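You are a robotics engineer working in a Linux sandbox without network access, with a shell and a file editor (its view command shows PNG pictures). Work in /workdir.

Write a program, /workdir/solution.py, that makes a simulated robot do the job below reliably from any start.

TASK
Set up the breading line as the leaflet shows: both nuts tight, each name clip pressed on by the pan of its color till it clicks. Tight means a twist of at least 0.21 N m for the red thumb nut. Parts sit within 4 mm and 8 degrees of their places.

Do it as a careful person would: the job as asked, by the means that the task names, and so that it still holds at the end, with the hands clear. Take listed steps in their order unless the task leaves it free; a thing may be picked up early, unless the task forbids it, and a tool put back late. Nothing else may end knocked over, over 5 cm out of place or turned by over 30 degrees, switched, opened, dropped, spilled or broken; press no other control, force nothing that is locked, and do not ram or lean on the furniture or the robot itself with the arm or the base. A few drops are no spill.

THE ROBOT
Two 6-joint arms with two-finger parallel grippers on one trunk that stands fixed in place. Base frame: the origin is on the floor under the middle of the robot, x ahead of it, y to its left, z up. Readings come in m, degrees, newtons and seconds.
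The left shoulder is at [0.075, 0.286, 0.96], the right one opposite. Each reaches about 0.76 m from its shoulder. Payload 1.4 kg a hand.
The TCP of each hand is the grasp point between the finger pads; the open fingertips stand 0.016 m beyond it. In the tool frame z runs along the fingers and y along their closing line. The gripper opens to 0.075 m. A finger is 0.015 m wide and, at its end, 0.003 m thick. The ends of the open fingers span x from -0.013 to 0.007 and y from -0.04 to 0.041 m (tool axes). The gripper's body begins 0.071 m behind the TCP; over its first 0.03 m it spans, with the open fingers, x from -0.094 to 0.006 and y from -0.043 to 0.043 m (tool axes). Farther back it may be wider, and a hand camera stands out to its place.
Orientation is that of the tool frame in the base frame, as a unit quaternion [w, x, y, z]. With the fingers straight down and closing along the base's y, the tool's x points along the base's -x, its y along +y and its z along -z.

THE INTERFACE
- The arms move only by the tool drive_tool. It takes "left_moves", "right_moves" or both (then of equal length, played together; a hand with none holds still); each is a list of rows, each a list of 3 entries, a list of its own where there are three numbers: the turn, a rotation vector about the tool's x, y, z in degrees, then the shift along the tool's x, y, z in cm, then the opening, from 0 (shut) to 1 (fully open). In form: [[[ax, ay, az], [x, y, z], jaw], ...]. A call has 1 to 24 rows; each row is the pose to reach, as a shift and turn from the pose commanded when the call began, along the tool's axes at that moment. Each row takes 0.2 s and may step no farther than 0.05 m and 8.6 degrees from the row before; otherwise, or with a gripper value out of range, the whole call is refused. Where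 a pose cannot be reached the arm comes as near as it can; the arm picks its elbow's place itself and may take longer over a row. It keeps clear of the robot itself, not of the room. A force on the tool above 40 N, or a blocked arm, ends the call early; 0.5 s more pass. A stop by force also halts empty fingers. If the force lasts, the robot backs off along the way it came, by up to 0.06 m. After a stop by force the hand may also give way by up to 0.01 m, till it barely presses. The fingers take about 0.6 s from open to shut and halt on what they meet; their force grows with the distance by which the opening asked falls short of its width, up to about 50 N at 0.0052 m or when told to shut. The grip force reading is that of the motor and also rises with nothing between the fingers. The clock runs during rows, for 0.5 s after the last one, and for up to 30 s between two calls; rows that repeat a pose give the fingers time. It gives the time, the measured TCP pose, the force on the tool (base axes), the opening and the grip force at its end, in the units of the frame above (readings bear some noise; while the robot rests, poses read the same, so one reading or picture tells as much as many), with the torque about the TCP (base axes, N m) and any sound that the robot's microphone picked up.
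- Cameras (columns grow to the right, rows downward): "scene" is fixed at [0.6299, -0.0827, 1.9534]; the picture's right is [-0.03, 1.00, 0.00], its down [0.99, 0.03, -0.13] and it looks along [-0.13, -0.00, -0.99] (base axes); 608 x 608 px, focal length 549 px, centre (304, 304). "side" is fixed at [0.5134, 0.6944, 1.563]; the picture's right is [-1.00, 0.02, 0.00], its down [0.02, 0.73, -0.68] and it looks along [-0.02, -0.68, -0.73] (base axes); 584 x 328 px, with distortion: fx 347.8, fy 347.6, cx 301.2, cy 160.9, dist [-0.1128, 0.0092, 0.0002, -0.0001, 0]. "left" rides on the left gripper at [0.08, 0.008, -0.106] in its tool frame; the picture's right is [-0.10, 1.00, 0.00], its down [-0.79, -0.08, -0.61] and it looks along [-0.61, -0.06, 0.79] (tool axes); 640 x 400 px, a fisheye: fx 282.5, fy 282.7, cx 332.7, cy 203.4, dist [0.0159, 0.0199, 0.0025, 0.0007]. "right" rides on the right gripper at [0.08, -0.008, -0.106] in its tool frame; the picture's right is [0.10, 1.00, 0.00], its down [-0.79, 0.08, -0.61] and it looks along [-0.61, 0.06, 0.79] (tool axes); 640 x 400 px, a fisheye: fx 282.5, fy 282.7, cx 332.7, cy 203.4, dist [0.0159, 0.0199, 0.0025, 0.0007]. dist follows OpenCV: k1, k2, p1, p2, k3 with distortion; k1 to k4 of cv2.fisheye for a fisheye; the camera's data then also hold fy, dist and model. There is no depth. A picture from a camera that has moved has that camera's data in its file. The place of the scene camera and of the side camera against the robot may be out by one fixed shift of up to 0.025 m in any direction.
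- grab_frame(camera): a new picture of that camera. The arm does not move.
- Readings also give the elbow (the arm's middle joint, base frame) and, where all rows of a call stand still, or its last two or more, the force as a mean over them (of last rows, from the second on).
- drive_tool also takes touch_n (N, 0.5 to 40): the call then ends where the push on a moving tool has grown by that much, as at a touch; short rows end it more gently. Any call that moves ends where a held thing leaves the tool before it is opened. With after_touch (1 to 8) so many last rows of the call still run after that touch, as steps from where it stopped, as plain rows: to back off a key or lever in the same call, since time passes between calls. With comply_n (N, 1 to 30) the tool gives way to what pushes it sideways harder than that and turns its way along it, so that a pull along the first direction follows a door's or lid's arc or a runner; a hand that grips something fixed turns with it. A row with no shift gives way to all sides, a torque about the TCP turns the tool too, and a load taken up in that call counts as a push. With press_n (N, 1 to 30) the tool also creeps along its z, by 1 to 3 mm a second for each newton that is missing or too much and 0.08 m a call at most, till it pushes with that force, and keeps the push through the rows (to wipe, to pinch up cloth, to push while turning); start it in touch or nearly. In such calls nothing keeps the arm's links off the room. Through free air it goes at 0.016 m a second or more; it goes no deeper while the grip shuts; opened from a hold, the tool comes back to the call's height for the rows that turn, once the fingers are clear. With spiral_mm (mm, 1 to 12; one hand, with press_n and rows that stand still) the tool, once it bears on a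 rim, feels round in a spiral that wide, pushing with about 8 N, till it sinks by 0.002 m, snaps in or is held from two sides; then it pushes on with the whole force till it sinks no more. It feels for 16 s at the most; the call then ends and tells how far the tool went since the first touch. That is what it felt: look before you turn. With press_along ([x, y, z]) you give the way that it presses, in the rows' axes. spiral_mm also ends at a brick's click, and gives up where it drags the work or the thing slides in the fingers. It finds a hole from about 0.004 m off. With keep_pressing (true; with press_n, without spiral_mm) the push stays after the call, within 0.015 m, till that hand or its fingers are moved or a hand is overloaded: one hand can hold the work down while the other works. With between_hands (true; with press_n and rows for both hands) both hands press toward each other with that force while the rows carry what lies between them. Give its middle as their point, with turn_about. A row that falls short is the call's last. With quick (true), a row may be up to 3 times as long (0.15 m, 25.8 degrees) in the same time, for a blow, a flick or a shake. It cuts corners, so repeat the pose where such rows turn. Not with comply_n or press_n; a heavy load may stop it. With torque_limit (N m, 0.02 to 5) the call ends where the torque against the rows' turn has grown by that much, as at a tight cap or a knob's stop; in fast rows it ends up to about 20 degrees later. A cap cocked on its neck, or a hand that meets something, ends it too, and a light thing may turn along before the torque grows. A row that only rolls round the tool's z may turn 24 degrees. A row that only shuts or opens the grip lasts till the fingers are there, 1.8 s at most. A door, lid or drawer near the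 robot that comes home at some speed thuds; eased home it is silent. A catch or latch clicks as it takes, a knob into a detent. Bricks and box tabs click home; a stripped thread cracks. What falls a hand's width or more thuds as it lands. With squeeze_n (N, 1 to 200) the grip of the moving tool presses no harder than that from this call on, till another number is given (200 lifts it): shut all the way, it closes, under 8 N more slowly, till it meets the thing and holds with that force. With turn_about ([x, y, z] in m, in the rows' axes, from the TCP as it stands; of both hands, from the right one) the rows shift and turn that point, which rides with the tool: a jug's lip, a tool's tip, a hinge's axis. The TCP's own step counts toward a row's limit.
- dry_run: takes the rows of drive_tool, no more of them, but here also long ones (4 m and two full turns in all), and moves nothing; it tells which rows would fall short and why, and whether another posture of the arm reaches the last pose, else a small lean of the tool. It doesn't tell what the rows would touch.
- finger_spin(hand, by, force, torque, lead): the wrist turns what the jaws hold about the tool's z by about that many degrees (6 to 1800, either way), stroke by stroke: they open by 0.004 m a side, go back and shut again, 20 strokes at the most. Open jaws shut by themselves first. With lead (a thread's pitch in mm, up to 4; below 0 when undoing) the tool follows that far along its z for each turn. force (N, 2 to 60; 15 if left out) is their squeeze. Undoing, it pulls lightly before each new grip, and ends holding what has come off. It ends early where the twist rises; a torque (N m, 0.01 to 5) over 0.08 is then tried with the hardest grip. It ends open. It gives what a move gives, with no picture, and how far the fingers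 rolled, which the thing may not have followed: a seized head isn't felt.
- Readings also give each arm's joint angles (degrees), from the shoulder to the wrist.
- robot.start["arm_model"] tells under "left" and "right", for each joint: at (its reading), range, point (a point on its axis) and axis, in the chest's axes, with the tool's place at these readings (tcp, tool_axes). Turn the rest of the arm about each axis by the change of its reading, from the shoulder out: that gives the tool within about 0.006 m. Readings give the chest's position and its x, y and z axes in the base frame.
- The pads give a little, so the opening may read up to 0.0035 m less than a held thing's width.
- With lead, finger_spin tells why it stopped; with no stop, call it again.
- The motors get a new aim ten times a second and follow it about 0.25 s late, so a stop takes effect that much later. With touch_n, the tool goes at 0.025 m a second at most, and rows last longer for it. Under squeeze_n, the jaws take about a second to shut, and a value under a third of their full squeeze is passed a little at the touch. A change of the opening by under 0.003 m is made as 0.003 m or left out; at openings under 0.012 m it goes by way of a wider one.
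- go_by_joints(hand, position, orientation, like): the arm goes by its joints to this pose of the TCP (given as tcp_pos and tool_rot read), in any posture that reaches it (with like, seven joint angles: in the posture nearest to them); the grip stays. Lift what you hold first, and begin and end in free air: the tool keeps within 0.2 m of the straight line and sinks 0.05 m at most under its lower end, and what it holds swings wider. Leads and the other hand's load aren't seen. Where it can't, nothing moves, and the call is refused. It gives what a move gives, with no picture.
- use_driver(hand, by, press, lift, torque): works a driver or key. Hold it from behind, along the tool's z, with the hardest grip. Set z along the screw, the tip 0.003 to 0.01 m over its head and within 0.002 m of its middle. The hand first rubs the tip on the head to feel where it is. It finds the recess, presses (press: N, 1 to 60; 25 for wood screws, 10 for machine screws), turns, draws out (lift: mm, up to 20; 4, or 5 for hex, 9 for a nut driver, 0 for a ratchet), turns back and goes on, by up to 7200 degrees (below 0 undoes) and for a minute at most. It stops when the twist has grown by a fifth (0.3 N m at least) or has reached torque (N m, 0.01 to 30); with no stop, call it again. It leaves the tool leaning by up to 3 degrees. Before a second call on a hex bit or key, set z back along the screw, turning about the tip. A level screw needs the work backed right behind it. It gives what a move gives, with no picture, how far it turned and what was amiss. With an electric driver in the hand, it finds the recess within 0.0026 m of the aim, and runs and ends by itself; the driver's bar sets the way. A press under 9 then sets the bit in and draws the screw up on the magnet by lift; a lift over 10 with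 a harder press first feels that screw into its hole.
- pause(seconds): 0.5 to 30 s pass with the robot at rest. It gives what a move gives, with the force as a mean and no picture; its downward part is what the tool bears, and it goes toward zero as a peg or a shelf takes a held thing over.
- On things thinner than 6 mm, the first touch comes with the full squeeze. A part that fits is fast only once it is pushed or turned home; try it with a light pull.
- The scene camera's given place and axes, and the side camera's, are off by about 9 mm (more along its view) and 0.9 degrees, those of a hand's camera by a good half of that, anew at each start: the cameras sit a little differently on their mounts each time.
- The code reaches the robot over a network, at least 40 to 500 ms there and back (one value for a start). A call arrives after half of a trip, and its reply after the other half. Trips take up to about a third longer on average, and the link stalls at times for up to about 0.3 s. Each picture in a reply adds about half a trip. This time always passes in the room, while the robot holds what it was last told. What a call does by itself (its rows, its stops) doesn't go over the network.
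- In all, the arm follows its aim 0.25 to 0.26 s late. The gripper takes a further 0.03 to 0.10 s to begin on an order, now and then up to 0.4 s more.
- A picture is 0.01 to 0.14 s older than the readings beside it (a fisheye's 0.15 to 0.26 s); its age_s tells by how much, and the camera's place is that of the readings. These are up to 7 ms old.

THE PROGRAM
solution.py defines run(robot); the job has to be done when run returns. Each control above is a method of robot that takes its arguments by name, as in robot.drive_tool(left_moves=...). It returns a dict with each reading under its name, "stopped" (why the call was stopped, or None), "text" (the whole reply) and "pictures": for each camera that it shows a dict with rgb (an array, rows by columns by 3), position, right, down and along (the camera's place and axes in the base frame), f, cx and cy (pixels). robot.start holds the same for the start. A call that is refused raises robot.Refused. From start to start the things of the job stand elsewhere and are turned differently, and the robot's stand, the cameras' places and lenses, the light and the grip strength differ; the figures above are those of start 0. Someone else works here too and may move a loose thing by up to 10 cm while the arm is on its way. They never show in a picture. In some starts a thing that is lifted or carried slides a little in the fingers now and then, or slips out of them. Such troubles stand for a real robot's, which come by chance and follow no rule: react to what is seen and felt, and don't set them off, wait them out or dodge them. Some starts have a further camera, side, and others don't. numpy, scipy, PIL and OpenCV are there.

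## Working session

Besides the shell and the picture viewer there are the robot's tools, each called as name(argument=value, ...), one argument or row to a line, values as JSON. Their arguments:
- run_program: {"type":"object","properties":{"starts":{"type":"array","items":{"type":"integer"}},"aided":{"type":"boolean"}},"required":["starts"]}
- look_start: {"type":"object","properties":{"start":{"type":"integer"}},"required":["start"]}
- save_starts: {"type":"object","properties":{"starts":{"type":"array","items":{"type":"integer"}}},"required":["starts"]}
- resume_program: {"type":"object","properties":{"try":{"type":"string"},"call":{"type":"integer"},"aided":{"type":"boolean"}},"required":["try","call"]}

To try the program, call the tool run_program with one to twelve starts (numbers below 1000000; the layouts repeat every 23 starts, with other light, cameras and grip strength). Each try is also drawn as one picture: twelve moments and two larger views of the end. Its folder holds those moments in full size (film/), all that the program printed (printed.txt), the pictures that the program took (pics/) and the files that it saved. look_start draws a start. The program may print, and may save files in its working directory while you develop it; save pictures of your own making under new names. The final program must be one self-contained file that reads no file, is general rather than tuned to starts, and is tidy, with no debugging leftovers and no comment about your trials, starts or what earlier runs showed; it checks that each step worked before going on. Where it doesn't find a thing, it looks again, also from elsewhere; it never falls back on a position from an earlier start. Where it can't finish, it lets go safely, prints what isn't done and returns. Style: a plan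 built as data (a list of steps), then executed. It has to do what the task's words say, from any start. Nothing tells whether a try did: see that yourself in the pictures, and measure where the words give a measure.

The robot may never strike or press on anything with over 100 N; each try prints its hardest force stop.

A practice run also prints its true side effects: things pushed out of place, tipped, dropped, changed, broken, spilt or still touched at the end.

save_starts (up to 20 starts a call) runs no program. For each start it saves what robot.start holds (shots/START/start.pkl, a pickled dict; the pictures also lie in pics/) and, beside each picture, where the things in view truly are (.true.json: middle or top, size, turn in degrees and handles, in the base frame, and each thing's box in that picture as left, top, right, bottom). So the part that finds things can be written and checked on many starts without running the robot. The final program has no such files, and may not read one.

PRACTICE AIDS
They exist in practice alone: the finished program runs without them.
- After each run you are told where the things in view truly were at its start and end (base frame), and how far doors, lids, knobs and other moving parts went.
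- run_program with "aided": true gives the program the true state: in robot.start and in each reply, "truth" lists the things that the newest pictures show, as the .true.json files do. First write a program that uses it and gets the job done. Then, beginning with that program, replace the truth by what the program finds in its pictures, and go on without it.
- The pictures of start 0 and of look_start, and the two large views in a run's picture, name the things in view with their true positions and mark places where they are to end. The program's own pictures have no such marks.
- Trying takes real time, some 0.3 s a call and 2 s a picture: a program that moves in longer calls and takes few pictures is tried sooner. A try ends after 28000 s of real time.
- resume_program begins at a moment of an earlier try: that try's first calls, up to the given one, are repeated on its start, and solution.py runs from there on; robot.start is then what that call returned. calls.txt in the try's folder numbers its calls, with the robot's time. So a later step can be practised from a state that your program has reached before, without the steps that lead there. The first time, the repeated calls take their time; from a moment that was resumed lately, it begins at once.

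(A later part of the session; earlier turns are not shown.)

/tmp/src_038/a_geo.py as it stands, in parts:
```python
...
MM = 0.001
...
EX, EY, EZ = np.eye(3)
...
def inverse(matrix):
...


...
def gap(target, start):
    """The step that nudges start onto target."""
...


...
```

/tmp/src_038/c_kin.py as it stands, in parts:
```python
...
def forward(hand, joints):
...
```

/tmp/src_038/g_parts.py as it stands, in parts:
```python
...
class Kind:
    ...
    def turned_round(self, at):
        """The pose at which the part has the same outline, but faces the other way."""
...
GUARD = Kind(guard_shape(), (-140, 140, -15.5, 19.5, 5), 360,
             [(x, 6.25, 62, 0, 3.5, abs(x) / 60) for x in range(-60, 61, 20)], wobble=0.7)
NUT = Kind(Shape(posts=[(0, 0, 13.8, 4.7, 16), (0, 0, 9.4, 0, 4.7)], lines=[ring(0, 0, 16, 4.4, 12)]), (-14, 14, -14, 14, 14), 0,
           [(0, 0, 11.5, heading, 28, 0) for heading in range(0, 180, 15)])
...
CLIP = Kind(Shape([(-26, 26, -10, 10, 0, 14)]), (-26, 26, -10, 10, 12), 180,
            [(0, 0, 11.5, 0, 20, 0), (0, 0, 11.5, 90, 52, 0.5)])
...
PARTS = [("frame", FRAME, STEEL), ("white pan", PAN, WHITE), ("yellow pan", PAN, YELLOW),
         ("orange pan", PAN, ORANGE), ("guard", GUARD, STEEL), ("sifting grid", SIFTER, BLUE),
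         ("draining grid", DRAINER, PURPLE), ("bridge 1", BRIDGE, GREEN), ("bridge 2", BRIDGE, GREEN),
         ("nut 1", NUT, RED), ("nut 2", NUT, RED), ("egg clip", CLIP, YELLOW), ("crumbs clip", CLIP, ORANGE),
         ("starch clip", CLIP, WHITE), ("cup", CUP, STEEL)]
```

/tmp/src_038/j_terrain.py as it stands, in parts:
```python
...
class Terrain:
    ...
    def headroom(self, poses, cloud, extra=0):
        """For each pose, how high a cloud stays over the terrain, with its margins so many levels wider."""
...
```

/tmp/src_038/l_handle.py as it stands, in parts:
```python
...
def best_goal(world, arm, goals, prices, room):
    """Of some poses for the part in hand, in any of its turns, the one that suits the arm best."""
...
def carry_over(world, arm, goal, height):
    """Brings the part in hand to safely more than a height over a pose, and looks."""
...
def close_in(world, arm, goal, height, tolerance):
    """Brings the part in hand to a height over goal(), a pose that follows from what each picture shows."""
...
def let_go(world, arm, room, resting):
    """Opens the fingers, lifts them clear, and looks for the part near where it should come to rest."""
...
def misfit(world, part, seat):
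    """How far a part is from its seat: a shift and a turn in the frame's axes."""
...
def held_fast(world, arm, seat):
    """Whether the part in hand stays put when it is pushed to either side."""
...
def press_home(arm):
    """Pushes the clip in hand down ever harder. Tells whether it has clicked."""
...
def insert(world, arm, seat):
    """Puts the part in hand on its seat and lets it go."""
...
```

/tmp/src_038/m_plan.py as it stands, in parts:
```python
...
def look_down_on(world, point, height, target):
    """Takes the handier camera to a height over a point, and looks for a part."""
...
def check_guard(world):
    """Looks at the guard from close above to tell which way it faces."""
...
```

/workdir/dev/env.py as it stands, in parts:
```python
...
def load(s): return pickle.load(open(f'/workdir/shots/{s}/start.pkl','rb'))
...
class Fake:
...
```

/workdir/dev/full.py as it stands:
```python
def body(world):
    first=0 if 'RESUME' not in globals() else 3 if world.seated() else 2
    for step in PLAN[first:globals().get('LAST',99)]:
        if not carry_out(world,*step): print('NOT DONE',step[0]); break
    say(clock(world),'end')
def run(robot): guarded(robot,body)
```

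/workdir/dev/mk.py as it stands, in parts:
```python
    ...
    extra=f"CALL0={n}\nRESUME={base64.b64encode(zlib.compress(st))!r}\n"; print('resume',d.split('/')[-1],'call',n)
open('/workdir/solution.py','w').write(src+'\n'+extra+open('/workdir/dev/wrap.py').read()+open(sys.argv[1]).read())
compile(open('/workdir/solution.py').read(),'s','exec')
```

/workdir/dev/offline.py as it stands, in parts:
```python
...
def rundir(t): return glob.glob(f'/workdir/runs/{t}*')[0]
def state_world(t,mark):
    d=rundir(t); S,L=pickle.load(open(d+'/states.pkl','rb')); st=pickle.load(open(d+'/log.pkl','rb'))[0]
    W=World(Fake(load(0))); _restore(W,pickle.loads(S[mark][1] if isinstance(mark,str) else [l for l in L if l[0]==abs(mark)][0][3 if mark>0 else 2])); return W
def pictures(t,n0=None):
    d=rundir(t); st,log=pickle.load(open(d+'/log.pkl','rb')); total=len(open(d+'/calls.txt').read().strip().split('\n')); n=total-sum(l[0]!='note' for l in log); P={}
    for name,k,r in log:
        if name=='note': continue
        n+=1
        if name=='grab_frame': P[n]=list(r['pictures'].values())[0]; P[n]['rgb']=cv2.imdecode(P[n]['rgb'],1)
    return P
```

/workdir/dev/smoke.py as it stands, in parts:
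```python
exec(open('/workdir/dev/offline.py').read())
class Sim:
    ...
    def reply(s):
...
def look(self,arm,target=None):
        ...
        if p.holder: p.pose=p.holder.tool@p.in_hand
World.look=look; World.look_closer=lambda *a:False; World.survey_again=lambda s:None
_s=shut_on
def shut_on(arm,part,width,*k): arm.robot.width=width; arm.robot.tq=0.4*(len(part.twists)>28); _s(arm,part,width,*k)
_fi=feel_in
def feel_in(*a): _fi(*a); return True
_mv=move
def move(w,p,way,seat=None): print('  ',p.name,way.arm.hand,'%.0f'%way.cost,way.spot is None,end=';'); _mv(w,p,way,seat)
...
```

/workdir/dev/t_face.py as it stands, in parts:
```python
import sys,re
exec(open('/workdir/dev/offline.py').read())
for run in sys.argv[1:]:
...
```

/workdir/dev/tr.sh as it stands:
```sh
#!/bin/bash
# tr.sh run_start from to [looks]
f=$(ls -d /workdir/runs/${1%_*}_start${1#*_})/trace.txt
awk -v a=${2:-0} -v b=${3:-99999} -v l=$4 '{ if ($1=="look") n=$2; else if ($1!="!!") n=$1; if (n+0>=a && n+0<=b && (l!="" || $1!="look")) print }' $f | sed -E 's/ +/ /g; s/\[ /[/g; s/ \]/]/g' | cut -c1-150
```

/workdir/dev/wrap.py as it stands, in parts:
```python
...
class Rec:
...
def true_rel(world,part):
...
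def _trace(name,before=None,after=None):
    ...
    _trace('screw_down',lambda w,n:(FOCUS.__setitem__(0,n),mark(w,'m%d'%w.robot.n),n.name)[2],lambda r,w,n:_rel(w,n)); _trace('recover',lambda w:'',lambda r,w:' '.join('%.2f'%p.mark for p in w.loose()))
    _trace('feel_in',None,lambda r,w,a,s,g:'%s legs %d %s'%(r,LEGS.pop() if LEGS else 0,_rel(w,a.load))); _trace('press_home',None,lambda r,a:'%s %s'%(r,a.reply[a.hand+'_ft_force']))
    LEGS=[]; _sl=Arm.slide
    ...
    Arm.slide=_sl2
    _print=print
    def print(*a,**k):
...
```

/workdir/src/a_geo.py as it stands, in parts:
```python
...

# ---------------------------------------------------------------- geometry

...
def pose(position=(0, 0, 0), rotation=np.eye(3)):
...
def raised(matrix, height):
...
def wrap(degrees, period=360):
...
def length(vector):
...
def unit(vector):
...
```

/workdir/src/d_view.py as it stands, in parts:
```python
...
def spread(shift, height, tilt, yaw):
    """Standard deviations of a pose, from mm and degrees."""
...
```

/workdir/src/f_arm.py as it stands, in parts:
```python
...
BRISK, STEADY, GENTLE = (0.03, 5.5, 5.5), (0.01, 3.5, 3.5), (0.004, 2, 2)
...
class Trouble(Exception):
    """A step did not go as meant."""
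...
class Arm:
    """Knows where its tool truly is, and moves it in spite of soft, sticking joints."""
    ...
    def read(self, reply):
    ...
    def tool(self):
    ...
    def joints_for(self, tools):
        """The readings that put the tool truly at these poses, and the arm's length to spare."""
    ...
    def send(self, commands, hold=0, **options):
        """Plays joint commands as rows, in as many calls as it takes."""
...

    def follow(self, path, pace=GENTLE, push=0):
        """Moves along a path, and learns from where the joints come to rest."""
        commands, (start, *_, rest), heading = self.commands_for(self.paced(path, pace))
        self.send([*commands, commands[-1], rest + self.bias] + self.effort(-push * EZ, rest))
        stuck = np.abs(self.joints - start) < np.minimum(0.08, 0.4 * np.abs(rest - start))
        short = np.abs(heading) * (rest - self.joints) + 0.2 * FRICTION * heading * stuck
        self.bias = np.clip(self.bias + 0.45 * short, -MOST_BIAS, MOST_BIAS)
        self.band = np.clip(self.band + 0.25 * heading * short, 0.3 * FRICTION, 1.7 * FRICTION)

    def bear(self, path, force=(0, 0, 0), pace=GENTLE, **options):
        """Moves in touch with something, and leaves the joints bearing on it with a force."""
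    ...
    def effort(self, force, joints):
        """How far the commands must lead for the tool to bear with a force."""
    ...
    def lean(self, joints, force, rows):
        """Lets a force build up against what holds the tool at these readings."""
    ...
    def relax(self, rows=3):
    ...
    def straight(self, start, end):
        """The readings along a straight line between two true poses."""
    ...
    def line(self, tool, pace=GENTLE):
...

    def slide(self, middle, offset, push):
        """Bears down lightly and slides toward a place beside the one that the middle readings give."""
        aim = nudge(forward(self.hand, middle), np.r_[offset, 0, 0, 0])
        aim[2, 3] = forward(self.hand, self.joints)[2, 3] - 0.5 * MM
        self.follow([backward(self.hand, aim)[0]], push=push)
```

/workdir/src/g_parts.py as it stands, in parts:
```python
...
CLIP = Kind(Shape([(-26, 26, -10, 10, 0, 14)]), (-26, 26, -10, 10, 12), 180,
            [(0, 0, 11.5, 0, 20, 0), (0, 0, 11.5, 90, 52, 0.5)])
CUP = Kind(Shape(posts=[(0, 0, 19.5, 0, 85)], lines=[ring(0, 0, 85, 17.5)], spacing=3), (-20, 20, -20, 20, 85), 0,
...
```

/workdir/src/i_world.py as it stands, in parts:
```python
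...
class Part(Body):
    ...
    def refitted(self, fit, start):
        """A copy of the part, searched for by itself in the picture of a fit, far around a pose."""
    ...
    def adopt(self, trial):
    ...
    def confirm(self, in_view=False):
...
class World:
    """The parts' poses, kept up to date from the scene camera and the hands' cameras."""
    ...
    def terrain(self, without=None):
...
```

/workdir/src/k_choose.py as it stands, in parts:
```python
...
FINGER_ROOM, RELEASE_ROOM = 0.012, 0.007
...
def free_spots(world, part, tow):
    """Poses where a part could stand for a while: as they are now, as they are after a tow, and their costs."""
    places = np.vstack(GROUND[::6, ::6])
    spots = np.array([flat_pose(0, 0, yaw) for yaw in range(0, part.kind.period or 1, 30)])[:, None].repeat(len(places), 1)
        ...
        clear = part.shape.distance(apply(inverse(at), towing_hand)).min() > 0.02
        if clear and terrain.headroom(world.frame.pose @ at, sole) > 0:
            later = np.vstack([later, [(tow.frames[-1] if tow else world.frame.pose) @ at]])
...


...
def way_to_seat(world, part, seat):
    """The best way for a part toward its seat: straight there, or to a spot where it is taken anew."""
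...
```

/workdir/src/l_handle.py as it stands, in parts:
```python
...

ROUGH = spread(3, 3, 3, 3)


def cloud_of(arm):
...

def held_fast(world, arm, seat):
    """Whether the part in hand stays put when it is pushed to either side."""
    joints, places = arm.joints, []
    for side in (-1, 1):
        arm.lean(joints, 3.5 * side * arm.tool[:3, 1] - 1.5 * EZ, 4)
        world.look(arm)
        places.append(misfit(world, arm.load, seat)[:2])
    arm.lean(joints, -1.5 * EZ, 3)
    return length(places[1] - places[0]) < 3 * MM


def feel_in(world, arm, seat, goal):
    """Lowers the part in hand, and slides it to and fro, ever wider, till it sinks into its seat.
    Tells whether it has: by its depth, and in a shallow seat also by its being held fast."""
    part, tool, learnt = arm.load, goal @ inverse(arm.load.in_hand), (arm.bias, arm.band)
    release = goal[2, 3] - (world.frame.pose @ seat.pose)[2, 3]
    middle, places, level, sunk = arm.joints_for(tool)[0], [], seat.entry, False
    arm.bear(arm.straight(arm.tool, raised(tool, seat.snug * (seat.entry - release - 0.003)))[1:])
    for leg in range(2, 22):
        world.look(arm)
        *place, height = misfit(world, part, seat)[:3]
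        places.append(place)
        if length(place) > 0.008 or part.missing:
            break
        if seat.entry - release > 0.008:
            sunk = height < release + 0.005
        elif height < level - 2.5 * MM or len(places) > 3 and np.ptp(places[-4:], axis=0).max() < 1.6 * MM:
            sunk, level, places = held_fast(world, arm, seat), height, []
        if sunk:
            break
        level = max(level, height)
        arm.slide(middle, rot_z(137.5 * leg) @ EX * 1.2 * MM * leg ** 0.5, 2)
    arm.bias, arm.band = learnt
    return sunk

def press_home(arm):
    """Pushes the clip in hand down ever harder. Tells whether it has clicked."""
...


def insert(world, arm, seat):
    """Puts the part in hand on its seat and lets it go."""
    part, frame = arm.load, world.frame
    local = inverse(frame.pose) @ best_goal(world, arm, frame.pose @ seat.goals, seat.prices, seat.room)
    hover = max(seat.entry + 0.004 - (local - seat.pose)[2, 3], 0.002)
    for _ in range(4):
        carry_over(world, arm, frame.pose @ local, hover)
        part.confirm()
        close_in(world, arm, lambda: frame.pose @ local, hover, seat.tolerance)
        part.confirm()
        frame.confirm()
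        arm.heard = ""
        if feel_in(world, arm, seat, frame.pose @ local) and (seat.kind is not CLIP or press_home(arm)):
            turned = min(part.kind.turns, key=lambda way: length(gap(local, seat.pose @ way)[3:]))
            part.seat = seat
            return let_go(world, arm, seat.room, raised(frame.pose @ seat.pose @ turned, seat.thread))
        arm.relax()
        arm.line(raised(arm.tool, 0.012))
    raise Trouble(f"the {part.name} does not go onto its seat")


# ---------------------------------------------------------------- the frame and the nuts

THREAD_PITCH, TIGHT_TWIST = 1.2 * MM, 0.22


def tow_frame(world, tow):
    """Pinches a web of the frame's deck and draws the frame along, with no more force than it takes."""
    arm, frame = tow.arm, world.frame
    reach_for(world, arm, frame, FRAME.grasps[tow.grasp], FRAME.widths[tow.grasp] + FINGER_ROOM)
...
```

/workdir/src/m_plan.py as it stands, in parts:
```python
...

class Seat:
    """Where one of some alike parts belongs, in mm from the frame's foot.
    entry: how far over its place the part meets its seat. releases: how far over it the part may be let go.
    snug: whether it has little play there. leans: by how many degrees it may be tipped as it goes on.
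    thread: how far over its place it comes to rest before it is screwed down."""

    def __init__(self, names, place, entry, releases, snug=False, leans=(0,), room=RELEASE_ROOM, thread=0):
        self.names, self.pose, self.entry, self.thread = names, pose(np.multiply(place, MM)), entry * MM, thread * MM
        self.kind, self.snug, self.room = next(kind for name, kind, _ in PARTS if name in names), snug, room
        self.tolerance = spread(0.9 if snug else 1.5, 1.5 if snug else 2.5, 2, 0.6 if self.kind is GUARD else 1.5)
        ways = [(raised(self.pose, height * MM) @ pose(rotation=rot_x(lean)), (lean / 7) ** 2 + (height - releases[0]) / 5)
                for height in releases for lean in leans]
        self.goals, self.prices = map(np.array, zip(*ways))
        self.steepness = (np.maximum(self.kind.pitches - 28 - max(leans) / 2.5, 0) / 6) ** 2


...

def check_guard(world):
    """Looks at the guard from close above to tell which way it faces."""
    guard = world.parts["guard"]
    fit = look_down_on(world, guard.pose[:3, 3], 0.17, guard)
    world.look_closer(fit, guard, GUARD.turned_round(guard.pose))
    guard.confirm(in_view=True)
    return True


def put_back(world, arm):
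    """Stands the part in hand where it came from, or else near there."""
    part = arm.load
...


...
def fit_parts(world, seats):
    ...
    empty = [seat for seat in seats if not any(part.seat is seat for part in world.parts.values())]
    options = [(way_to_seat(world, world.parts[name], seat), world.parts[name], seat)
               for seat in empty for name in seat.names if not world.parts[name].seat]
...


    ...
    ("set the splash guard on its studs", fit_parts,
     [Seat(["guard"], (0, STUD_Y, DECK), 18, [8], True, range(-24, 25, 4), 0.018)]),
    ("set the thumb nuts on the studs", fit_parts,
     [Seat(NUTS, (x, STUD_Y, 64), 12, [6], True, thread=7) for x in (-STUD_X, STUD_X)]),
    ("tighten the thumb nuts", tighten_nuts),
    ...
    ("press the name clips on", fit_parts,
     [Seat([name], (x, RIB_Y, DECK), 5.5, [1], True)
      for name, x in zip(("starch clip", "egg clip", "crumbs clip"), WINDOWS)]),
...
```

```bash
cd /workdir && cat > dev/sub.py <<'EOF'
def sub(f,a,b):
    f='/workdir/'+(f if '/' in f else 'src/'+f+'.py'); s=open(f).read(); assert s.count(a)==1,(f,s.count(a),a); open(f,'w').write(s.replace(a,b))
def between(f,a,z,b):
    f='/workdir/'+(f if '/' in f else 'src/'+f+'.py'); s=open(f).read(); i=s.index(a); j=s.index(z,i) if z else len(s); open(f,'w').write(s[:i]+b+s[j:])
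EOF
python - <<'EOF'
exec(open('/workdir/dev/sub.py').read())
between('l_handle','def held_fast','def press_home','''def held_fast(world, arm, seat):
    """Whether the part in hand stays on its seat when it is pushed to either side."""
    joints, places = arm.joints, []
    for side in (-1, 1):
        arm.lean(joints, 3.5 * side * arm.tool[:3, 1] - 2.5 * EZ, 4)
        world.look(arm)
        places.append(misfit(world, arm.load, seat)[:2])
    arm.lean(joints, -2.5 * EZ, 3)
    return length(places[1] - places[0]) < 3 * MM and length(places[0]) < 7 * MM


def lower_onto(arm, tool, entry):
    """Lets the hand down to a height over a pose, and pushes on lightly from there while it sinks."""
    arm.bear(arm.straight(arm.tool, raised(tool, entry))[1:])
    before = np.inf
    while entry and 0.5 * MM < (height := arm.tool[2, 3] - tool[2, 3]) < before - 0.7 * MM:
        arm.bear(arm.joints_for([raised(tool, height - 0.002)])[0], -2 * EZ)
        before = height


def next_offset(world, arm, seat, misses):
    """Where the part in hand most likely seems to be when it truly is over its seat, given the misfits at which
    it has come down on the rim. Pictures tell least about its distance, and that shows in the rim's height."""
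    sight = unit(arm.load.pose[:3, 3] - (arm.tool @ arm.mount)[:3, 3]) @ world.frame.pose[:3, :3]
    cov = np.outer(sight, sight) * (3 * MM) ** 2 + np.diag(seat.doubt ** 2)
    errors = np.c_[OFFSETS, np.full(len(OFFSETS), misses[-1][2] - seat.entry - 0.7 * MM)]
    chances = 1 / (4 + (errors @ inverse(cov) * errors).sum(1)) ** 3
    for miss in misses:
        chances *= 1 - 0.85 * np.exp(-(length(OFFSETS - miss[:2]) / seat.play) ** 2)
    return OFFSETS[chances.argmax()]


''')
between('l_handle','def insert','# ------','''def insert(world, arm, seat):
    """Puts the part in hand on its seat and lets it go. Where it meets the rim, it is lifted and tried a little aside."""
    part, frame = arm.load, world.frame
    local = inverse(frame.pose) @ best_goal(world, arm, frame.pose @ seat.goals, seat.prices, seat.room)
    release, rim, aim, misses = (local - seat.pose)[2, 3], seat.entry, local, []
    carry_over(world, arm, frame.pose @ local, max(rim + 0.004 - release, 0.002))
    for _ in range(9):
        part.confirm()
        close_in(world, arm, lambda: frame.pose @ aim, max(rim + 0.004 - release, 0.002), seat.tolerance)
        part.confirm()
        frame.confirm()
        arm.heard = ""
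        lower_onto(arm, frame.pose @ aim @ inverse(part.in_hand), seat.snug * (rim - release - 0.003))
        world.look(arm)
        miss = misfit(world, part, seat)[:3]
        sunk = miss[2] < (release + 0.005 if seat.entry - release > 0.008 else rim - 1.7 * MM) and length(miss[:2]) < 0.008
        if sunk and (part.kind is not NUT or held_fast(world, arm, seat)) and (part.kind is not CLIP or press_home(arm)):
            turned = min(part.kind.turns, key=lambda way: length(gap(local, seat.pose @ way)[3:]))
            part.seat = seat
            return let_go(world, arm, seat.room, raised(frame.pose @ seat.pose @ turned, seat.thread))
        misses.append(miss)
        rim = np.clip(np.max(misses, 0)[2], seat.entry - 0.001, seat.entry + 0.005)
        aim = pose((*next_offset(world, arm, seat, misses), 0)) @ local
        arm.relax()
        arm.line(raised(arm.tool, max(rim + 0.005 - miss[2], 0.005)))
    raise Trouble(f"the {part.name} does not go onto its seat")


''')
sub('l_handle','ROUGH = spread(3, 3, 3, 3)\n','ROUGH = spread(3, 3, 3, 3)\nOFFSETS = np.vstack(np.mgrid[-10:10.1:0.5, -10:10.1:0.5].T) * MM\n')
between('f_arm','\n    def slide',None,'\n\n')
sub('f_arm','def follow(self, path, pace=GENTLE, push=0):','def follow(self, path, pace=GENTLE):')
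sub('f_arm','self.send([*commands, commands[-1], rest + self.bias] + self.effort(-push * EZ, rest))','self.send([*commands, commands[-1], rest + self.bias])')
between('m_plan','class Seat','        ways = [(raised','''class Seat:
    """Where one of some alike parts belongs, in mm from the frame's foot.
    entry: how far over its place the part meets its seat. releases: how far over it the part may be let go.
    play: how far aside it still goes in. doubt: how well pictures show it there, along the frame's axes.
    leans: by how many degrees it may be tipped as it goes on.
    thread: how far over its place it comes to rest before it is screwed down."""

    def __init__(self, names, place, entry, releases, play=3, doubt=(3, 3, 10), leans=(0,), room=RELEASE_ROOM, thread=0):
        self.names, self.pose, self.entry, self.thread = names, pose(np.multiply(place, MM)), entry * MM, thread * MM
        self.kind, self.room = next(kind for name, kind, _ in PARTS if name in names), room
        self.play, self.doubt, self.snug = play * MM, np.multiply(doubt, MM), play < 3
        self.tolerance = spread(*((0.9, 1.5) if self.snug else (1.5, 2.5)), 2, 0.6 if self.kind is GUARD else 1.5)
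''')
between('m_plan','def check_guard','def put_back','''def check_guard(world):
    """Looks at the guard from close above, to tell which way it faces and where along its length it lies."""
    guard = world.parts["guard"]
    fit = look_down_on(world, guard.pose[:3, 3], 0.17, guard)
    starts = [at @ pose(EX * shift * MM) for at in (guard.pose, GUARD.turned_round(guard.pose)) for shift in range(-60, 61, 15)]
    guard.adopt(max((guard.refitted(fit, start) for start in starts), key=lambda trial: trial.matched))
    guard.confirm(in_view=True)
    return True


''')
sub('m_plan','''    options = [(way_to_seat(''','''    if any(seat.kind is GUARD for seat in empty):
        check_guard(world)
    options = [(way_to_seat(''')
sub('m_plan','18, [8], True, range(-24, 25, 4), 0.018)','18, [8], 2, (4, 1.5, 4), range(-24, 25, 4), 0.018)')
sub('m_plan','12, [6], True, thread=7)','12, [6], 1.3, (1, 1, 0.7), thread=7)')
sub('m_plan','5.5, [1], True)','5.5, [1], 1.3, (1.2, 1.2, 1))')
sub('k_choose','''        if clear and terrain.headroom(world.frame.pose @ at, sole) > 0:''','''        if clear and (part.kind is GUARD or not tow) and terrain.headroom(world.frame.pose @ at, sole) > 0:''')
sub('g_parts','(0, 0, 11.5, 90, 52, 0.5)','(0, 0, 11.5, 90, 52, 4)')
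between('dev/wrap.py',"    _trace('feel_in'","    _print=print","""    _trace('press_home',None,lambda r,a:'%s %s'%(r,a.reply[a.hand+'_ft_force'])); _trace('next_offset',None,lambda r,w,a,s,m:'%s after %s %s'%(r/MM,m[-1]/MM,true_rel(w,a.load)))
""")
between('dev/smoke.py','_fi=feel_in','_mv=move','held_fast=lambda *a:True\n')
sub('dev/smoke.py',"World.look=look; World.look_closer=lambda *a:False;","World.look=look; Part.refitted=lambda s,*a:s;")
EOF
grep -n "wrap.py\|check_guard" dev/wrap.py | cut -c1-80; export OMP_NUM_THREADS=1 OPENBLAS_NUM_THREADS=1; (python dev/smoke.py 10 > /tmp/sm10.txt 2>&1 &) ; python dev/smoke.py 3 2>&1 | cut -c1-260; sleep 20; cut -c1-260 /tmp/sm10.txt
```

```text
112:    _trace('close_in',None,lambda r,w,a,*k:_rel(w,a.load)); _trace('held_fas
see which way the splash guard faces True 11 3 0
   nut 2 right 5 False;   egg clip left 6 False;   crumbs clip right 5 False;   starch clip right 6 False;   guard right 10 False;tow [ 0.46 -0.07] [ 0.45 -0.07]
bring the frame within reach True 252 80 35
   guard right 3 True;Trouble in 'set the splash guard on its studs': the guard does not go onto its seat
   guard right 4 True;set the splash guard on its studs True 567 194 39
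   nut 2 right 1 True;   nut 1 left 2 True;set the thumb nuts on the studs True 657 221 45
tighten the thumb nuts True 1756 572 48
   white pan left 1 True;Trouble in 'hang the pans in the frame': the white pan does not go onto its seat
   white pan left 1 True;   orange pan left 3 True;   yellow pan left 8 False;   yellow pan left 1 True;hang the pans in the frame True 2121 681 71
   draining grid right 4 True;   sifting grid right 11 False;   sifting grid right 1 True;lay the grids in their pans True 2252 721 80
   bridge 1 right 0 True;   bridge 2 right 1 True;set the drip bridges over the joints True 2333 747 83
   crumbs clip right 0 True;   egg clip left 0 True;   starch clip right 1 True;press the name clips on True 2495 798 86
   cup right 1 True;stand the fork cup in its hole True 2553 814 87
check the whole line True 2577 820 87
see which way the splash guard faces True 11 2 0
   nut 1 left 5 False;   nut 2 right 5 False;   egg clip right 7 False;   crumbs clip right 7 False;   starch clip right 7 False;   guard right 8 False;tow [ 0.45 -0.16] [ 0.45 -0.16]
bring the frame within reach True 296 94 41
   guard right 2 True;set the splash guard on its studs True 339 108 42
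   nut 2 right 0 True;   nut 1 left 0 True;set the thumb nuts on the studs True 426 135 44
tighten the thumb nuts True 1722 538 48
   orange pan left 1 True;   white pan left 6 False;   white pan right 1 True;   yellow pan left 10 False;   yellow pan right 2 True;hang the pans in the frame True 1968 610 86
   sifting grid right 6 True;Trouble in 'lay the grids in their pans': the sifting grid does not go onto its seat
   sifting grid right 6 True;   draining grid right 11 False;   draining grid right 4 True;lay the grids in their pans True 2275 702 97
   bridge 2 right 0 True;   bridge 1 right 1 True;set the drip bridges over the joints True 2348 725 99
   egg clip right 1 True;   starch clip right 2 True;   crumbs clip right 2 True;press the name clips on True 2496 773 102
   cup right 0 True;stand the fork cup in its hole True 2536 785 103
check the whole line True 2546 787 103
```

```bash
cd /workdir && python dev/mk.py dev/full.py 038_start95 m468
```

```text
resume 038_start95 call 468
```

resume_program(
  try="038_start95",
  call=468,
  aided=true,
)

```text
start 95: the program ran to its end; ended at 2424 s after 624 calls; force stops 0; side effects: bl nut1 on the floor; picture: runs/039_start95/film.png
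truly, at the start (base frame, m): breading frame middle [0.647, -0.106, 0.778], turned -93.0 degrees; white breading pan middle [0.563, 0.227, 0.765], turned -18.0 degrees; yellow breading pan middle [0.753, 0.216, 0.765], turned 104.0 degrees; orange breading pan middle [0.409, 0.272, 0.765], turned -1.0 degrees; sifting grid middle [0.743, -0.432, 0.761], turned -162.0 degrees; draining grid middle [0.621, -0.398, 0.761], turned -9.0 degrees; drip bridge middle [0.48, -0.468, 0.755], turned 160.0 degrees; drip bridge middle [0.38, -0.435, 0.755], turned -2.0 degrees; fork cup middle [0.486, -0.61, 0.782], turned -152.0 degrees; splash guard middle [0.452, -0.066, 0.777], turned -90.0 degrees; starch name clip middle [0.38, -0.104, 0.747], turned -87.0 degrees; egg name clip middle [0.381, 0.059, 0.747], turned -63.0 degrees; crumbs name clip middle [0.368, -0.191, 0.747], turned 106.0 degrees; red thumb nut middle [0.439, 0.14, 0.748], turned 2.0 degrees; red thumb nut middle [0.442, -0.279, 0.748], turned 83.0 degrees
truly, at the end (base frame, m): breading frame middle [0.454, -0.115, 0.778], turned -90.0 degrees; white breading pan middle [0.563, 0.227, 0.765], turned -18.0 degrees; yellow breading pan middle [0.753, 0.216, 0.765], turned 104.0 degrees; orange breading pan middle [0.409, 0.272, 0.765], turned -1.0 degrees; sifting grid middle [0.743, -0.432, 0.761], turned -162.0 degrees; draining grid middle [0.621, -0.398, 0.761], turned -9.0 degrees; drip bridge middle [0.48, -0.468, 0.755], turned 160.0 degrees; drip bridge middle [0.38, -0.435, 0.755], turned -2.0 degrees; fork cup middle [0.486, -0.61, 0.782], turned -152.0 degrees; splash guard middle [0.552, -0.088, 0.835], turned -90.0 degrees; starch name clip middle [0.533, -0.352, 0.747], turned -180.0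 degrees; egg name clip middle [0.373, 0.136, 0.747], turned -90.0 degrees; crumbs name clip middle [0.388, -0.583, 0.747], turned -120.0 degrees; red thumb nut middle [0.551, 0.023, 0.812], turned -126.0 degrees; red thumb nut middle [0.31, 0.527, 0.008], turned -11.0 degrees
614 the nut 2 does not go onto its seat
735 the nut 1 does not go onto its seat
1041 the fingers did not close on the nut 2
1050 the nut 2 is not where it was expected
1059 the nut 2 is not where it was expected
1068 the nut 2 is not where it was expected
1077 the nut 2 is not where it was expected
1086 the nut 2 is not where it was expected
1092 NOT DONE tighten the thumb nuts
```

```bash
cd /workdir; dev/tr.sh 039_95 468 830 | cut -c1-135
```

```text
 468 0s move nut 2 right p28 h8 t0 cost 0.8 seat
 478 948s pick -> open 27.0 off [-0. -0. 0.5 -0.1 0. -0.] 0.53/41
 489 968s close_in -> nut 2 (110.3 98.3 z78.5 yaw-135.2 tilt0.5) 0.70/41 TRUE(114 98 z79 yaw-51 tilt1)
 492 972s next_offset -> [-2. 0.5] after [-0. 3. 11.1] TRUE(114 101 z76 yaw-51 tilt1)
 514 1011s close_in -> nut 2 (108.7 98.7 z78.8 yaw-134.6 tilt0.8) 0.70/40 TRUE(112 99 z80 yaw-51 tilt0)
 517 1016s next_offset -> [-2. 0.5] after [-2.9 4. 11.1] TRUE(110 102 z76 yaw-51 tilt1)
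 524 1027s close_in -> nut 2 (108.0 98.4 z78.5 yaw-134.9 tilt0.3) 0.71/40 TRUE(112 98 z79 yaw-51 tilt0)
 527 1031s next_offset -> [-2. 0.5] after [-2.5 4.1 11.1] TRUE(112 102 z76 yaw-51 tilt1)
 542 1056s close_in -> nut 2 (107.9 98.7 z79.1 yaw-135.7 tilt0.4) 0.69/40 TRUE(112 99 z80 yaw-52 tilt1)
 546 1063s next_offset -> [-2.5 0.5] after [-2.7 3.8 10.9] TRUE(112 102 z76 yaw-52 tilt1)
 553 1074s close_in -> nut 2 (107.2 99.2 z79.6 yaw-134.8 tilt0.4) 0.68/40 TRUE(112 99 z81 yaw-52 tilt1)
 556 1078s next_offset -> [-2.5 0.5] after [-2.2 4.2 10.9] TRUE(112 102 z76 yaw-52 tilt0)
 566 1094s close_in -> nut 2 (107.2 99.0 z77.8 yaw-134.9 tilt0.5) 0.69/40 TRUE(112 99 z79 yaw-52 tilt1)
 570 1100s next_offset -> [-2.5 0.5] after [-1.7 3.9 10.9] TRUE(112 102 z76 yaw-52 tilt0)
 578 1114s close_in -> nut 2 (106.9 99.0 z78.6 yaw-135.2 tilt0.6) 0.70/40 TRUE(110 99 z80 yaw-52 tilt1)
 581 1118s next_offset -> [-2.5 0.] after [-2.2 1.6 10.7] TRUE(112 100 z76 yaw-52 tilt0)
 591 1134s close_in -> nut 2 (107.6 98.0 z78.0 yaw-134.8 tilt0.5) 0.69/40 TRUE(112 98 z79 yaw-52 tilt1)
 594 1138s next_offset -> [-2.5 0.] after [-2.1 3.9 10.8] TRUE(112 102 z76 yaw-52 tilt0)
 609 1163s close_in -> nut 2 (107.4 99.5 z78.6 yaw-134.9 tilt0.3) 0.70/40 TRUE(112 99 z80 yaw-52 tilt0)
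 612 1167s next_offset -> [-2.5 0.] after [-3.4 3.6 10.7] TRUE(110 101 z76 yaw-52 tilt1)
!! Trouble in 'set the thumb nuts on the studs': the nut 2 does not go onto its seat
 614 1171s recover 
 618 1180s close_in -> nut 2 (264.7 8.8 z11.1 yaw-150.1 tilt0.7) 0.53/40 TRUE(266 6 z12 yaw-68 tilt1)
 619 1182s let_go nut 2 (264.7 8.8 z11.1 yaw-150.1 tilt0.7) 0.53/40 TRUE(266 6 z0 yaw-68 tilt0)
 623 1188s let_go -> nut 2 (267.6 9.9 z0.0 yaw-149.7 tilt0.4) 0.63/58 TRUE(266 7 z0 yaw-67 tilt0)
 629 1202s recover -> 0.87 0.86 0.87 0.78 0.76 0.84 0.82 0.89 0.88 0.70 0.80 0.85 0.80
 629 1202s move nut 1 right p28 h4 t0 cost 0.7 seat
 644 1241s pick -> open 26.7 off [0.2 0.5 0.3 -0.2 0. -0.] 0.54/40
 653 1257s close_in -> nut 1 (110.9 98.5 z80.0 yaw89.8 tilt0.4) 0.72/40 TRUE(112 98 z81 yaw-68 tilt1)
 657 1263s next_offset -> [-2. 1.] after [0.1 2.1 11.2] TRUE(112 99 z76 yaw-68 tilt1)
 661 1270s close_in -> nut 1 (106.8 99.1 z80.3 yaw90.2 tilt1.2) 0.72/40 TRUE(108 98 z81 yaw-68 tilt1)
 664 1275s next_offset -> [-2.5 1.] after [-1.9 2.8 10.9] TRUE(110 100 z76 yaw-68 tilt0)
 668 1281s close_in -> nut 1 (107.2 99.7 z81.5 yaw90.0 tilt1.0) 0.72/40 TRUE(110 99 z82 yaw-68 tilt0)
 671 1286s next_offset -> [-2. 1.] after [-2.6 3.6 11.] TRUE(110 101 z76 yaw-68 tilt1)
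 675 1292s close_in -> nut 1 (107.9 99.0 z82.6 yaw90.0 tilt0.4) 0.74/40 TRUE(110 98 z83 yaw-68 tilt0)
 678 1296s next_offset -> [-2. 0.5] after [-2.2 3.1 10.9] TRUE(110 100 z76 yaw-68 tilt1)
 684 1305s close_in -> nut 1 (108.5 98.8 z79.2 yaw90.1 tilt0.3) 0.72/40 TRUE(110 98 z80 yaw-68 tilt1)
 687 1310s next_offset -> [-3.5 1.] after [-2. 1.8 10.5] TRUE(110 99 z75 yaw-69 tilt1)
 700 1332s close_in -> nut 1 (106.7 99.6 z78.4 yaw90.2 tilt0.6) 0.70/40 TRUE(108 99 z79 yaw-68 tilt1)
 703 1336s next_offset -> [-2. 0.5] after [-4.5 2.7 10.9] TRUE(108 100 z76 yaw-69 tilt1)
 707 1343s close_in -> nut 1 (107.5 98.2 z80.4 yaw90.3 tilt0.7) 0.72/40 TRUE(110 98 z81 yaw-68 tilt1)
 710 1347s next_offset -> [-2. 0.5] after [-4.2 3. 10.9] TRUE(108 100 z76 yaw-69 tilt1)
 714 1354s close_in -> nut 1 (108.0 97.8 z81.0 yaw89.9 tilt0.5) 0.72/40 TRUE(110 97 z82 yaw-69 tilt1)
 717 1358s next_offset -> [-2. 0.5] after [-2.7 3.6 10.9] TRUE(110 101 z76 yaw-69 tilt1)
 730 1380s close_in -> nut 1 (108.1 98.7 z78.3 yaw90.3 tilt0.4) 0.74/40 TRUE(110 98 z79 yaw-69 tilt1)
 733 1385s next_offset -> [-2. 0.5] after [-2.9 4.8 10.9] TRUE(110 102 z76 yaw-69 tilt1)
!! Trouble in 'set the thumb nuts on the studs': the nut 1 does not go onto its seat
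 735 1389s recover 
 739 1398s close_in -> nut 1 (271.7 9.3 z10.8 yaw75.1 tilt0.3) 0.63/40 TRUE(266 6 z10 yaw-85 tilt1)
 740 1401s let_go nut 1 (271.7 9.3 z10.8 yaw75.1 tilt0.3) 0.63/40 TRUE(266 7 z0 yaw-84 tilt1)
 744 1406s let_go -> nut 1 (271.5 10.8 z1.0 yaw75.5 tilt0.4) 0.63/59 TRUE(266 7 z0 yaw-84 tilt0)
 750 1420s recover -> 0.87 0.86 0.87 0.78 0.76 0.84 0.82 0.88 0.88 0.70 0.80 0.86 0.80
 750 1420s move nut 2 right p28 h4 t0 cost 0.7 seat
 760 1449s pick -> open 26.7 off [0.2 0.2 0.5 0. -0.2 0.] 0.55/40
 770 1467s close_in -> nut 2 (110.9 98.6 z80.1 yaw89.8 tilt0.6) 0.73/40 TRUE(114 98 z81 yaw-84 tilt1)
 778 1478s held_fast -> True nut 2 (107.4 98.4 z73.7 yaw90.1 tilt0.6) 0.72/40 TRUE(110 97 z75 yaw-84 tilt0)
 778 1478s let_go nut 2 (107.4 98.4 z73.7 yaw90.1 tilt0.6) 0.72/40 TRUE(110 97 z75 yaw-84 tilt0)
 782 1484s let_go -> nut 2 (107.7 98.6 z70.1 yaw90.0 tilt0.2) 0.78/57 TRUE(110 98 z71 yaw-84 tilt0)
 782 1484s move nut 1 left p28 h11 t0 cost 0.9 seat
 795 1514s pick -> open 26.4 off [-0.5 0.1 1.2 0.3 0.3 0.] 0.58/39
 805 1540s close_in -> nut 1 (-109.0 98.3 z79.2 yaw44.7 tilt0.2) 0.61/38 TRUE(-110 98 z80 yaw47 tilt1)
 814 1553s held_fast -> True nut 1 (-108.5 98.8 z70.6 yaw44.9 tilt0.5) 0.60/38 TRUE(-110 99 z71 yaw46 tilt0)
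 814 1553s let_go nut 1 (-108.5 98.8 z70.6 yaw44.9 tilt0.5) 0.60/38 TRUE(-110 99 z71 yaw46 tilt0)
 818 1558s let_go -> nut 1 (-108.5 98.6 z70.3 yaw45.0 tilt0.3) 0.67/55 TRUE(-110 99 z71 yaw48 tilt0)
 818 1558s screw_down nut 1
 825 1579s stroke left T [0.1, -0.01, 0.09] F [-10.0, 3.5, 1.5] o27.0 miss [-0. 0.3 -0.2 0. -0. 0.1] TRUE(-110 99 z71 yaw-6 tilt0)
 829 1592s stroke left T [0.04, 0.06, 0.06] F [-11.3, 4.3, 1.5] o27.0 miss [-0.1 0.1 -0. -0.1 -0.4 0.2] TRUE(-110 99 z71 yaw-58 tilt0)
```

```bash
cd /workdir && cat > dev/t_j.py <<'EOF'
# t_j.py run from to : per drive call, last command minus reading before (lead), motion of joints, tool shift
import sys
exec(open('/workdir/dev/offline.py').read())
np.set_printoptions(precision=2,suppress=True,linewidth=200)
d=rundir(sys.argv[1].replace('_','_start')); st,log=pickle.load(open(d+'/log.pkl','rb')); total=len(open(d+'/calls.txt').read().strip().split('\n')); n=total-sum(l[0]!='note' for l in log)
A=Arm(Fake(load(0)),sys.argv[4]); h=A.hand; q=None
for name,k,r in log:
    if name=='note':
        if k[0]=='follow' and k[1]==h and int(sys.argv[2])<=n<=int(sys.argv[3]): print('      want',k[4]-k[3],'bias',k[6],'band',k[7])
        continue
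    n+=1
    if name=='grab_frame' or h+'_moves' not in k: continue
    before=A.joints; A.read(r)
    if int(sys.argv[2])<=n<=int(sys.argv[3]): print(n,len(k[h+'_moves']),'dq',A.joints-before,'dx',((forward(h,A.joints)-forward(h,before))[:3,3]/MM).round(1),'F',r[h+'_ft_force'])
print(A.joints)
EOF
export OMP_NUM_THREADS=1 OPENBLAS_NUM_THREADS=1; python dev/t_j.py 039_95 485 528 right | sed -E 's/ +/ /g; s/\[ /[/g; s/ \]/]/g' | cut -c1-140
```

```text
485 7 dq [-0.01 0.03 -0.04 -0.23 0. 0.86] dx [0.5 0.2 0.1] F [-1.4, -0.4, -0.8]
 want [0. 0. 0. -0.37 0.17 0.49] bias [-0.13 -0. -0.46 0.03 -0.25 0.09] band [0.44 1.68 0.75 0.81 0.94 0.66]
486 7 dq [0. -0.01 -0.05 0.03 0.14 -0.97] dx [0.9 -0.5 0.2] F [0.6, 0.3, 0.2]
 want [0. 0. 0. 0. 0.14 -0.75] bias [-0.13 -0. -0.46 -0.04 -0.14 -0.08] band [0.44 1.68 0.75 0.85 0.94 0.57]
488 7 dq [-0.03 -0.01 0.01 -0.01 -0.04 0.8] dx [-0.6 0. 0.] F [-0.8, -0.2, -0.7]
 want [0. 0. 0. 0. -0.14 0.89] bias [-0.13 -0. -0.46 -0.04 -0.16 0.02] band [0.44 1.68 0.75 0.85 0.93 0.51]
490 7 dq [-0.13 -0.01 0.96 -1.74 -0.18 -0.25] dx [2.6 -0.4 -3.4] F [5.0, -0.1, 2.6]
491 6 dq [0.32 0.05 -0. 0.05 0.01 0.06] dx [-0.9 2.7 -0.5] F [5.1, 0.3, 3.9]
493 4 dq [-0.14 -0.09 0.04 -0.05 -0.04 -0.] dx [0.4 -1.1 0.6] F [-0.9, 1.0, 0.3]
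494 8 dq [-0.05 -0.01 -1.16 1.28 -0.03 -0.03] dx [0.8 -0.3 5.] F [0.5, 0.7, 0.4]
 want [0. -0.3 -0.63 0.92 -0. 0.] bias [-0.13 -0. -0.46 -0.04 -0.17 0.05] band [0.44 1.68 0.75 0.85 0.93 0.52]
495 8 dq [-0.1 -0.04 0.03 0.03 -1.12 -0.01] dx [-0.6 2.3 1.1] F [0.8, 0.4, -0.4]
 want [0. -0.21 0. 0.63 -1.17 0.] bias [-0.13 -0.23 -0.22 -0.2 -0.17 0.05] band [0.44 1.81 0.61 0.76 0.93 0.52]
496 7 dq [-0.03 0.01 0.02 0.11 -0.48 0.03] dx [-0.8 1. 0.1] F [0.5, 0.2, 0.5]
 want [0. 0. 0. 0.46 -0.38 0.] bias [-0.13 -0.41 -0.22 0.13 -0.19 0.05] band [0.44 1.91 0.61 0.94 0.94 0.52]
497 7 dq [0.02 -0.06 -0.01 0.82 0.13 0.02] dx [-3.2 -0.5 -0.1] F [-0.6, 0.9, -0.6]
 want [0. 0. 0. 0.31 0. 0.] bias [-0.13 -0.41 -0.22 0.29 -0.15 0.05] band [0.44 1.91 0.61 1.03 0.91 0.52]
498 7 dq [0.02 -0.02 -0.01 -0.06 -0.04 -0.02] dx [0.3 0.3 0.2] F [2.0, 0.1, 0.0]
 want [0. 0. 0. -0.48 0. 0.] bias [-0.13 -0.41 -0.22 0.06 -0.15 0.05] band [0.44 1.91 0.61 0.9 0.91 0.52]
500 7 dq [0.04 0.02 -0.01 -0.03 0.8 -0.63] dx [0.9 -2. -0.8] F [0.0, -0.2, -1.4]
 want [0. 0. 0. 0. 0.75 -0.97] bias [-0.13 -0.41 -0.22 -0.19 -0.15 0.05] band [0.44 1.91 0.61 1.04 0.91 0.52]
501 7 dq [0.25 0.01 -0.03 -0.89 1.24 0.78] dx [3.4 -0.8 -0.3] F [3.7, 0.2, 0.4]
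 want [0.46 0. 0. -0.52 1.48 0.91] bias [-0.13 -0.41 -0.22 -0.19 -0.16 -0.11] band [0.44 1.91 0.61 1.04 0.91 0.61]
502 7 dq [-0.06 -0.02 0.01 0.62 -0.07 0.06] dx [-2.5 -0.6 -0.2] F [0.5, -0.2, -1.0]
 want [0. 0. 0. 0.48 -0.35 0.] bias [-0.03 -0.41 -0.22 -0.02 -0.05 -0.05] band [0.49 1.91 0.61 0.94 0.94 0.65]
503 7 dq [-0.04 -0.01 0.01 -0.02 -0.38 -0.4] dx [0.2 0.7 0.3] F [-1.3, 0.5, -0.8]
 want [0. 0. 0. 0. -0.51 -0.56] bias [-0.03 -0.41 -0.22 -0.08 -0.22 -0.05] band [0.49 1.91 0.61 0.91 0.94 0.65]
505 7 dq [0.44 -0.03 0. 0.02 0.43 0.26] dx [-0.8 2.6 -0.1] F [2.1, 1.0, 0.1]
 want [0.39 0. 0. 0. 0.64 0.29] bias [-0.03 -0.41 -0.22 -0.08 -0.28 -0.12] band [0.49 1.91 0.61 0.91 0.94 0.69]
506 7 dq [-0.01 0.01 0. -0. 0.44 -0.78] dx [0.8 -1.5 -0.4] F [0.9, -0.9, -0.6]
 want [0. 0. 0. 0. 0.46 -0.47] bias [-0.07 -0.41 -0.22 -0.08 -0.17 -0.12] band [0.47 1.91 0.61 0.91 0.94 0.69]
507 7 dq [-0.04 0. -0.01 0.01 -0.09 0.08] dx [-0. -0.1 0.1] F [0.6, 0.3, 0.2]
 want [0. 0. 0. 0. 0. 0.32] bias [-0.07 -0.41 -0.22 -0.08 -0.16 0.02] band [0.47 1.91 0.61 0.91 0.94 0.61]
508 7 dq [-0.03 -0.01 0.01 -0.02 -0.01 0.62] dx [-0.4 -0.1 0.] F [-2.3, -0.6, -1.4]
 want [0. 0. 0. 0. 0. 0.29] bias [-0.07 -0.41 -0.22 -0.08 -0.16 0.13] band [0.47 1.91 0.61 0.91 0.94 0.67]
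510 7 dq [0.01 -0.04 -0.01 -0.01 -0.22 0.4] dx [-0.3 0.8 0.5] F [-1.1, -0.3, 0.1]
 want [0. 0. 0. 0. -0.34 0.35] bias [-0.07 -0.41 -0.22 -0.08 -0.16 -0.02] band [0.47 1.91 0.61 0.91 0.94 0.59]
511 7 dq [-0. 0.02 -0. 0.01 0.02 -0.6] dx [0.4 -0.2 -0.2] F [-1.2, -0.1, 0.0]
 want [0. 0.19 0. 0. 0. -0.82] bias [-0.07 -0.41 -0.22 -0.08 -0.19 -0.05] band [0.47 1.91 0.61 0.91 0.94 0.57]
512 7 dq [-0. 0.02 -0.07 0.05 -0.04 0.01] dx [0.1 0.1 0.2] F [2.4, 0.6, -0.6]
 want [0. 0. 0. 0. 0. 0.08] bias [-0.07 -0.24 -0.22 -0.08 -0.19 -0.14] band [0.47 2.01 0.61 0.91 0.94 0.62]
513 7 dq [0.01 0.18 0.04 -0.07 0.03 0.01] dx [-0.3 -0. -1.7] F [-0.1, 0.0, -0.1]
 want [0. 0.19 0. 0. 0. -0.2] bias [-0.07 -0.24 -0.22 -0.08 -0.19 -0.05] band [0.47 2.01 0.61 0.91 0.94 0.68]
515 7 dq [-0.31 0.65 0.15 -1.34 -0.56 0.48] dx [3.3 -0.6 -4.9] F [0.5, 1.3, 4.1]
516 6 dq [0.3 -0.58 0.68 -0.53 -0.03 -0.29] dx [-0.4 2.6 1.9] F [8.1, 0.6, 0.8]
518 4 dq [-0.08 0.07 0.04 -0.07 -0.05 -0.03] dx [0.1 -0.6 -0.7] F [-2.2, -0.1, -1.3]
519 8 dq [-0.07 -0.45 -0.06 0.44 0.04 0.05] dx [-0.4 -0.7 3.8] F [-1.8, 0.0, -1.0]
 want [-0. -0.3 -0.63 0.92 -0. 0.] bias [-0.07 -0.26 -0.22 -0.08 -0.19 -0.22] band [0.47 2. 0.61 0.91 0.94 0.77]
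520 8 dq [-0.04 -0.38 0.03 1.24 -0.09 0.27] dx [-4.7 -0.5 2.3] F [-4.0, 0.1, -1.7]
 want [0. -0.56 0. 0.73 -0.15 0.2] bias [-0.07 -0.16 -0.55 0.13 -0.19 -0.22] band [0.47 1.95 0.8 1.03 0.94 0.77]
521 7 dq [0.01 0.02 -0.63 0.09 -0.2 -0.68] dx [3.2 0.8 3.1] F [-4.0, 0.6, -0.9]
 want [0. 0. -0.46 0. -0.21 -0.4] bias [-0.07 -0.25 -0.55 -0.1 -0.2 -0.27] band [0.47 1.99 0.8 0.9 0.94 0.74]
523 8 dq [0.03 0.62 0.02 -0.08 0.5 0.49] dx [-1.2 -1.2 -5.7] F [-1.4, -0.4, 0.1]
 want [0. 0.54 0. 0. 0.45 0.51] bias [-0.07 -0.25 -0.47 -0.1 -0.21 -0.14] band [0.47 1.99 0.75 0.9 0.94 0.67]
525 7 dq [-0.19 0.63 0.02 -1.13 -0.16 0.08] dx [3.4 -0.8 -4.6] F [-1.4, -0.7, 4.5]
526 6 dq [0.3 -0.22 -0.03 0.04 -0.01 0.02] dx [-0.1 2.7 2.] F [7.8, -0.4, 1.1]
528 4 dq [0.01 0.02 0.01 0.01 0.05 -0.06] dx [-0.1 -0.1 -0.3] F [-1.4, -0.1, -1.5]
[-75.09 -0.43 85. 80.24 89.73 0.01]
```

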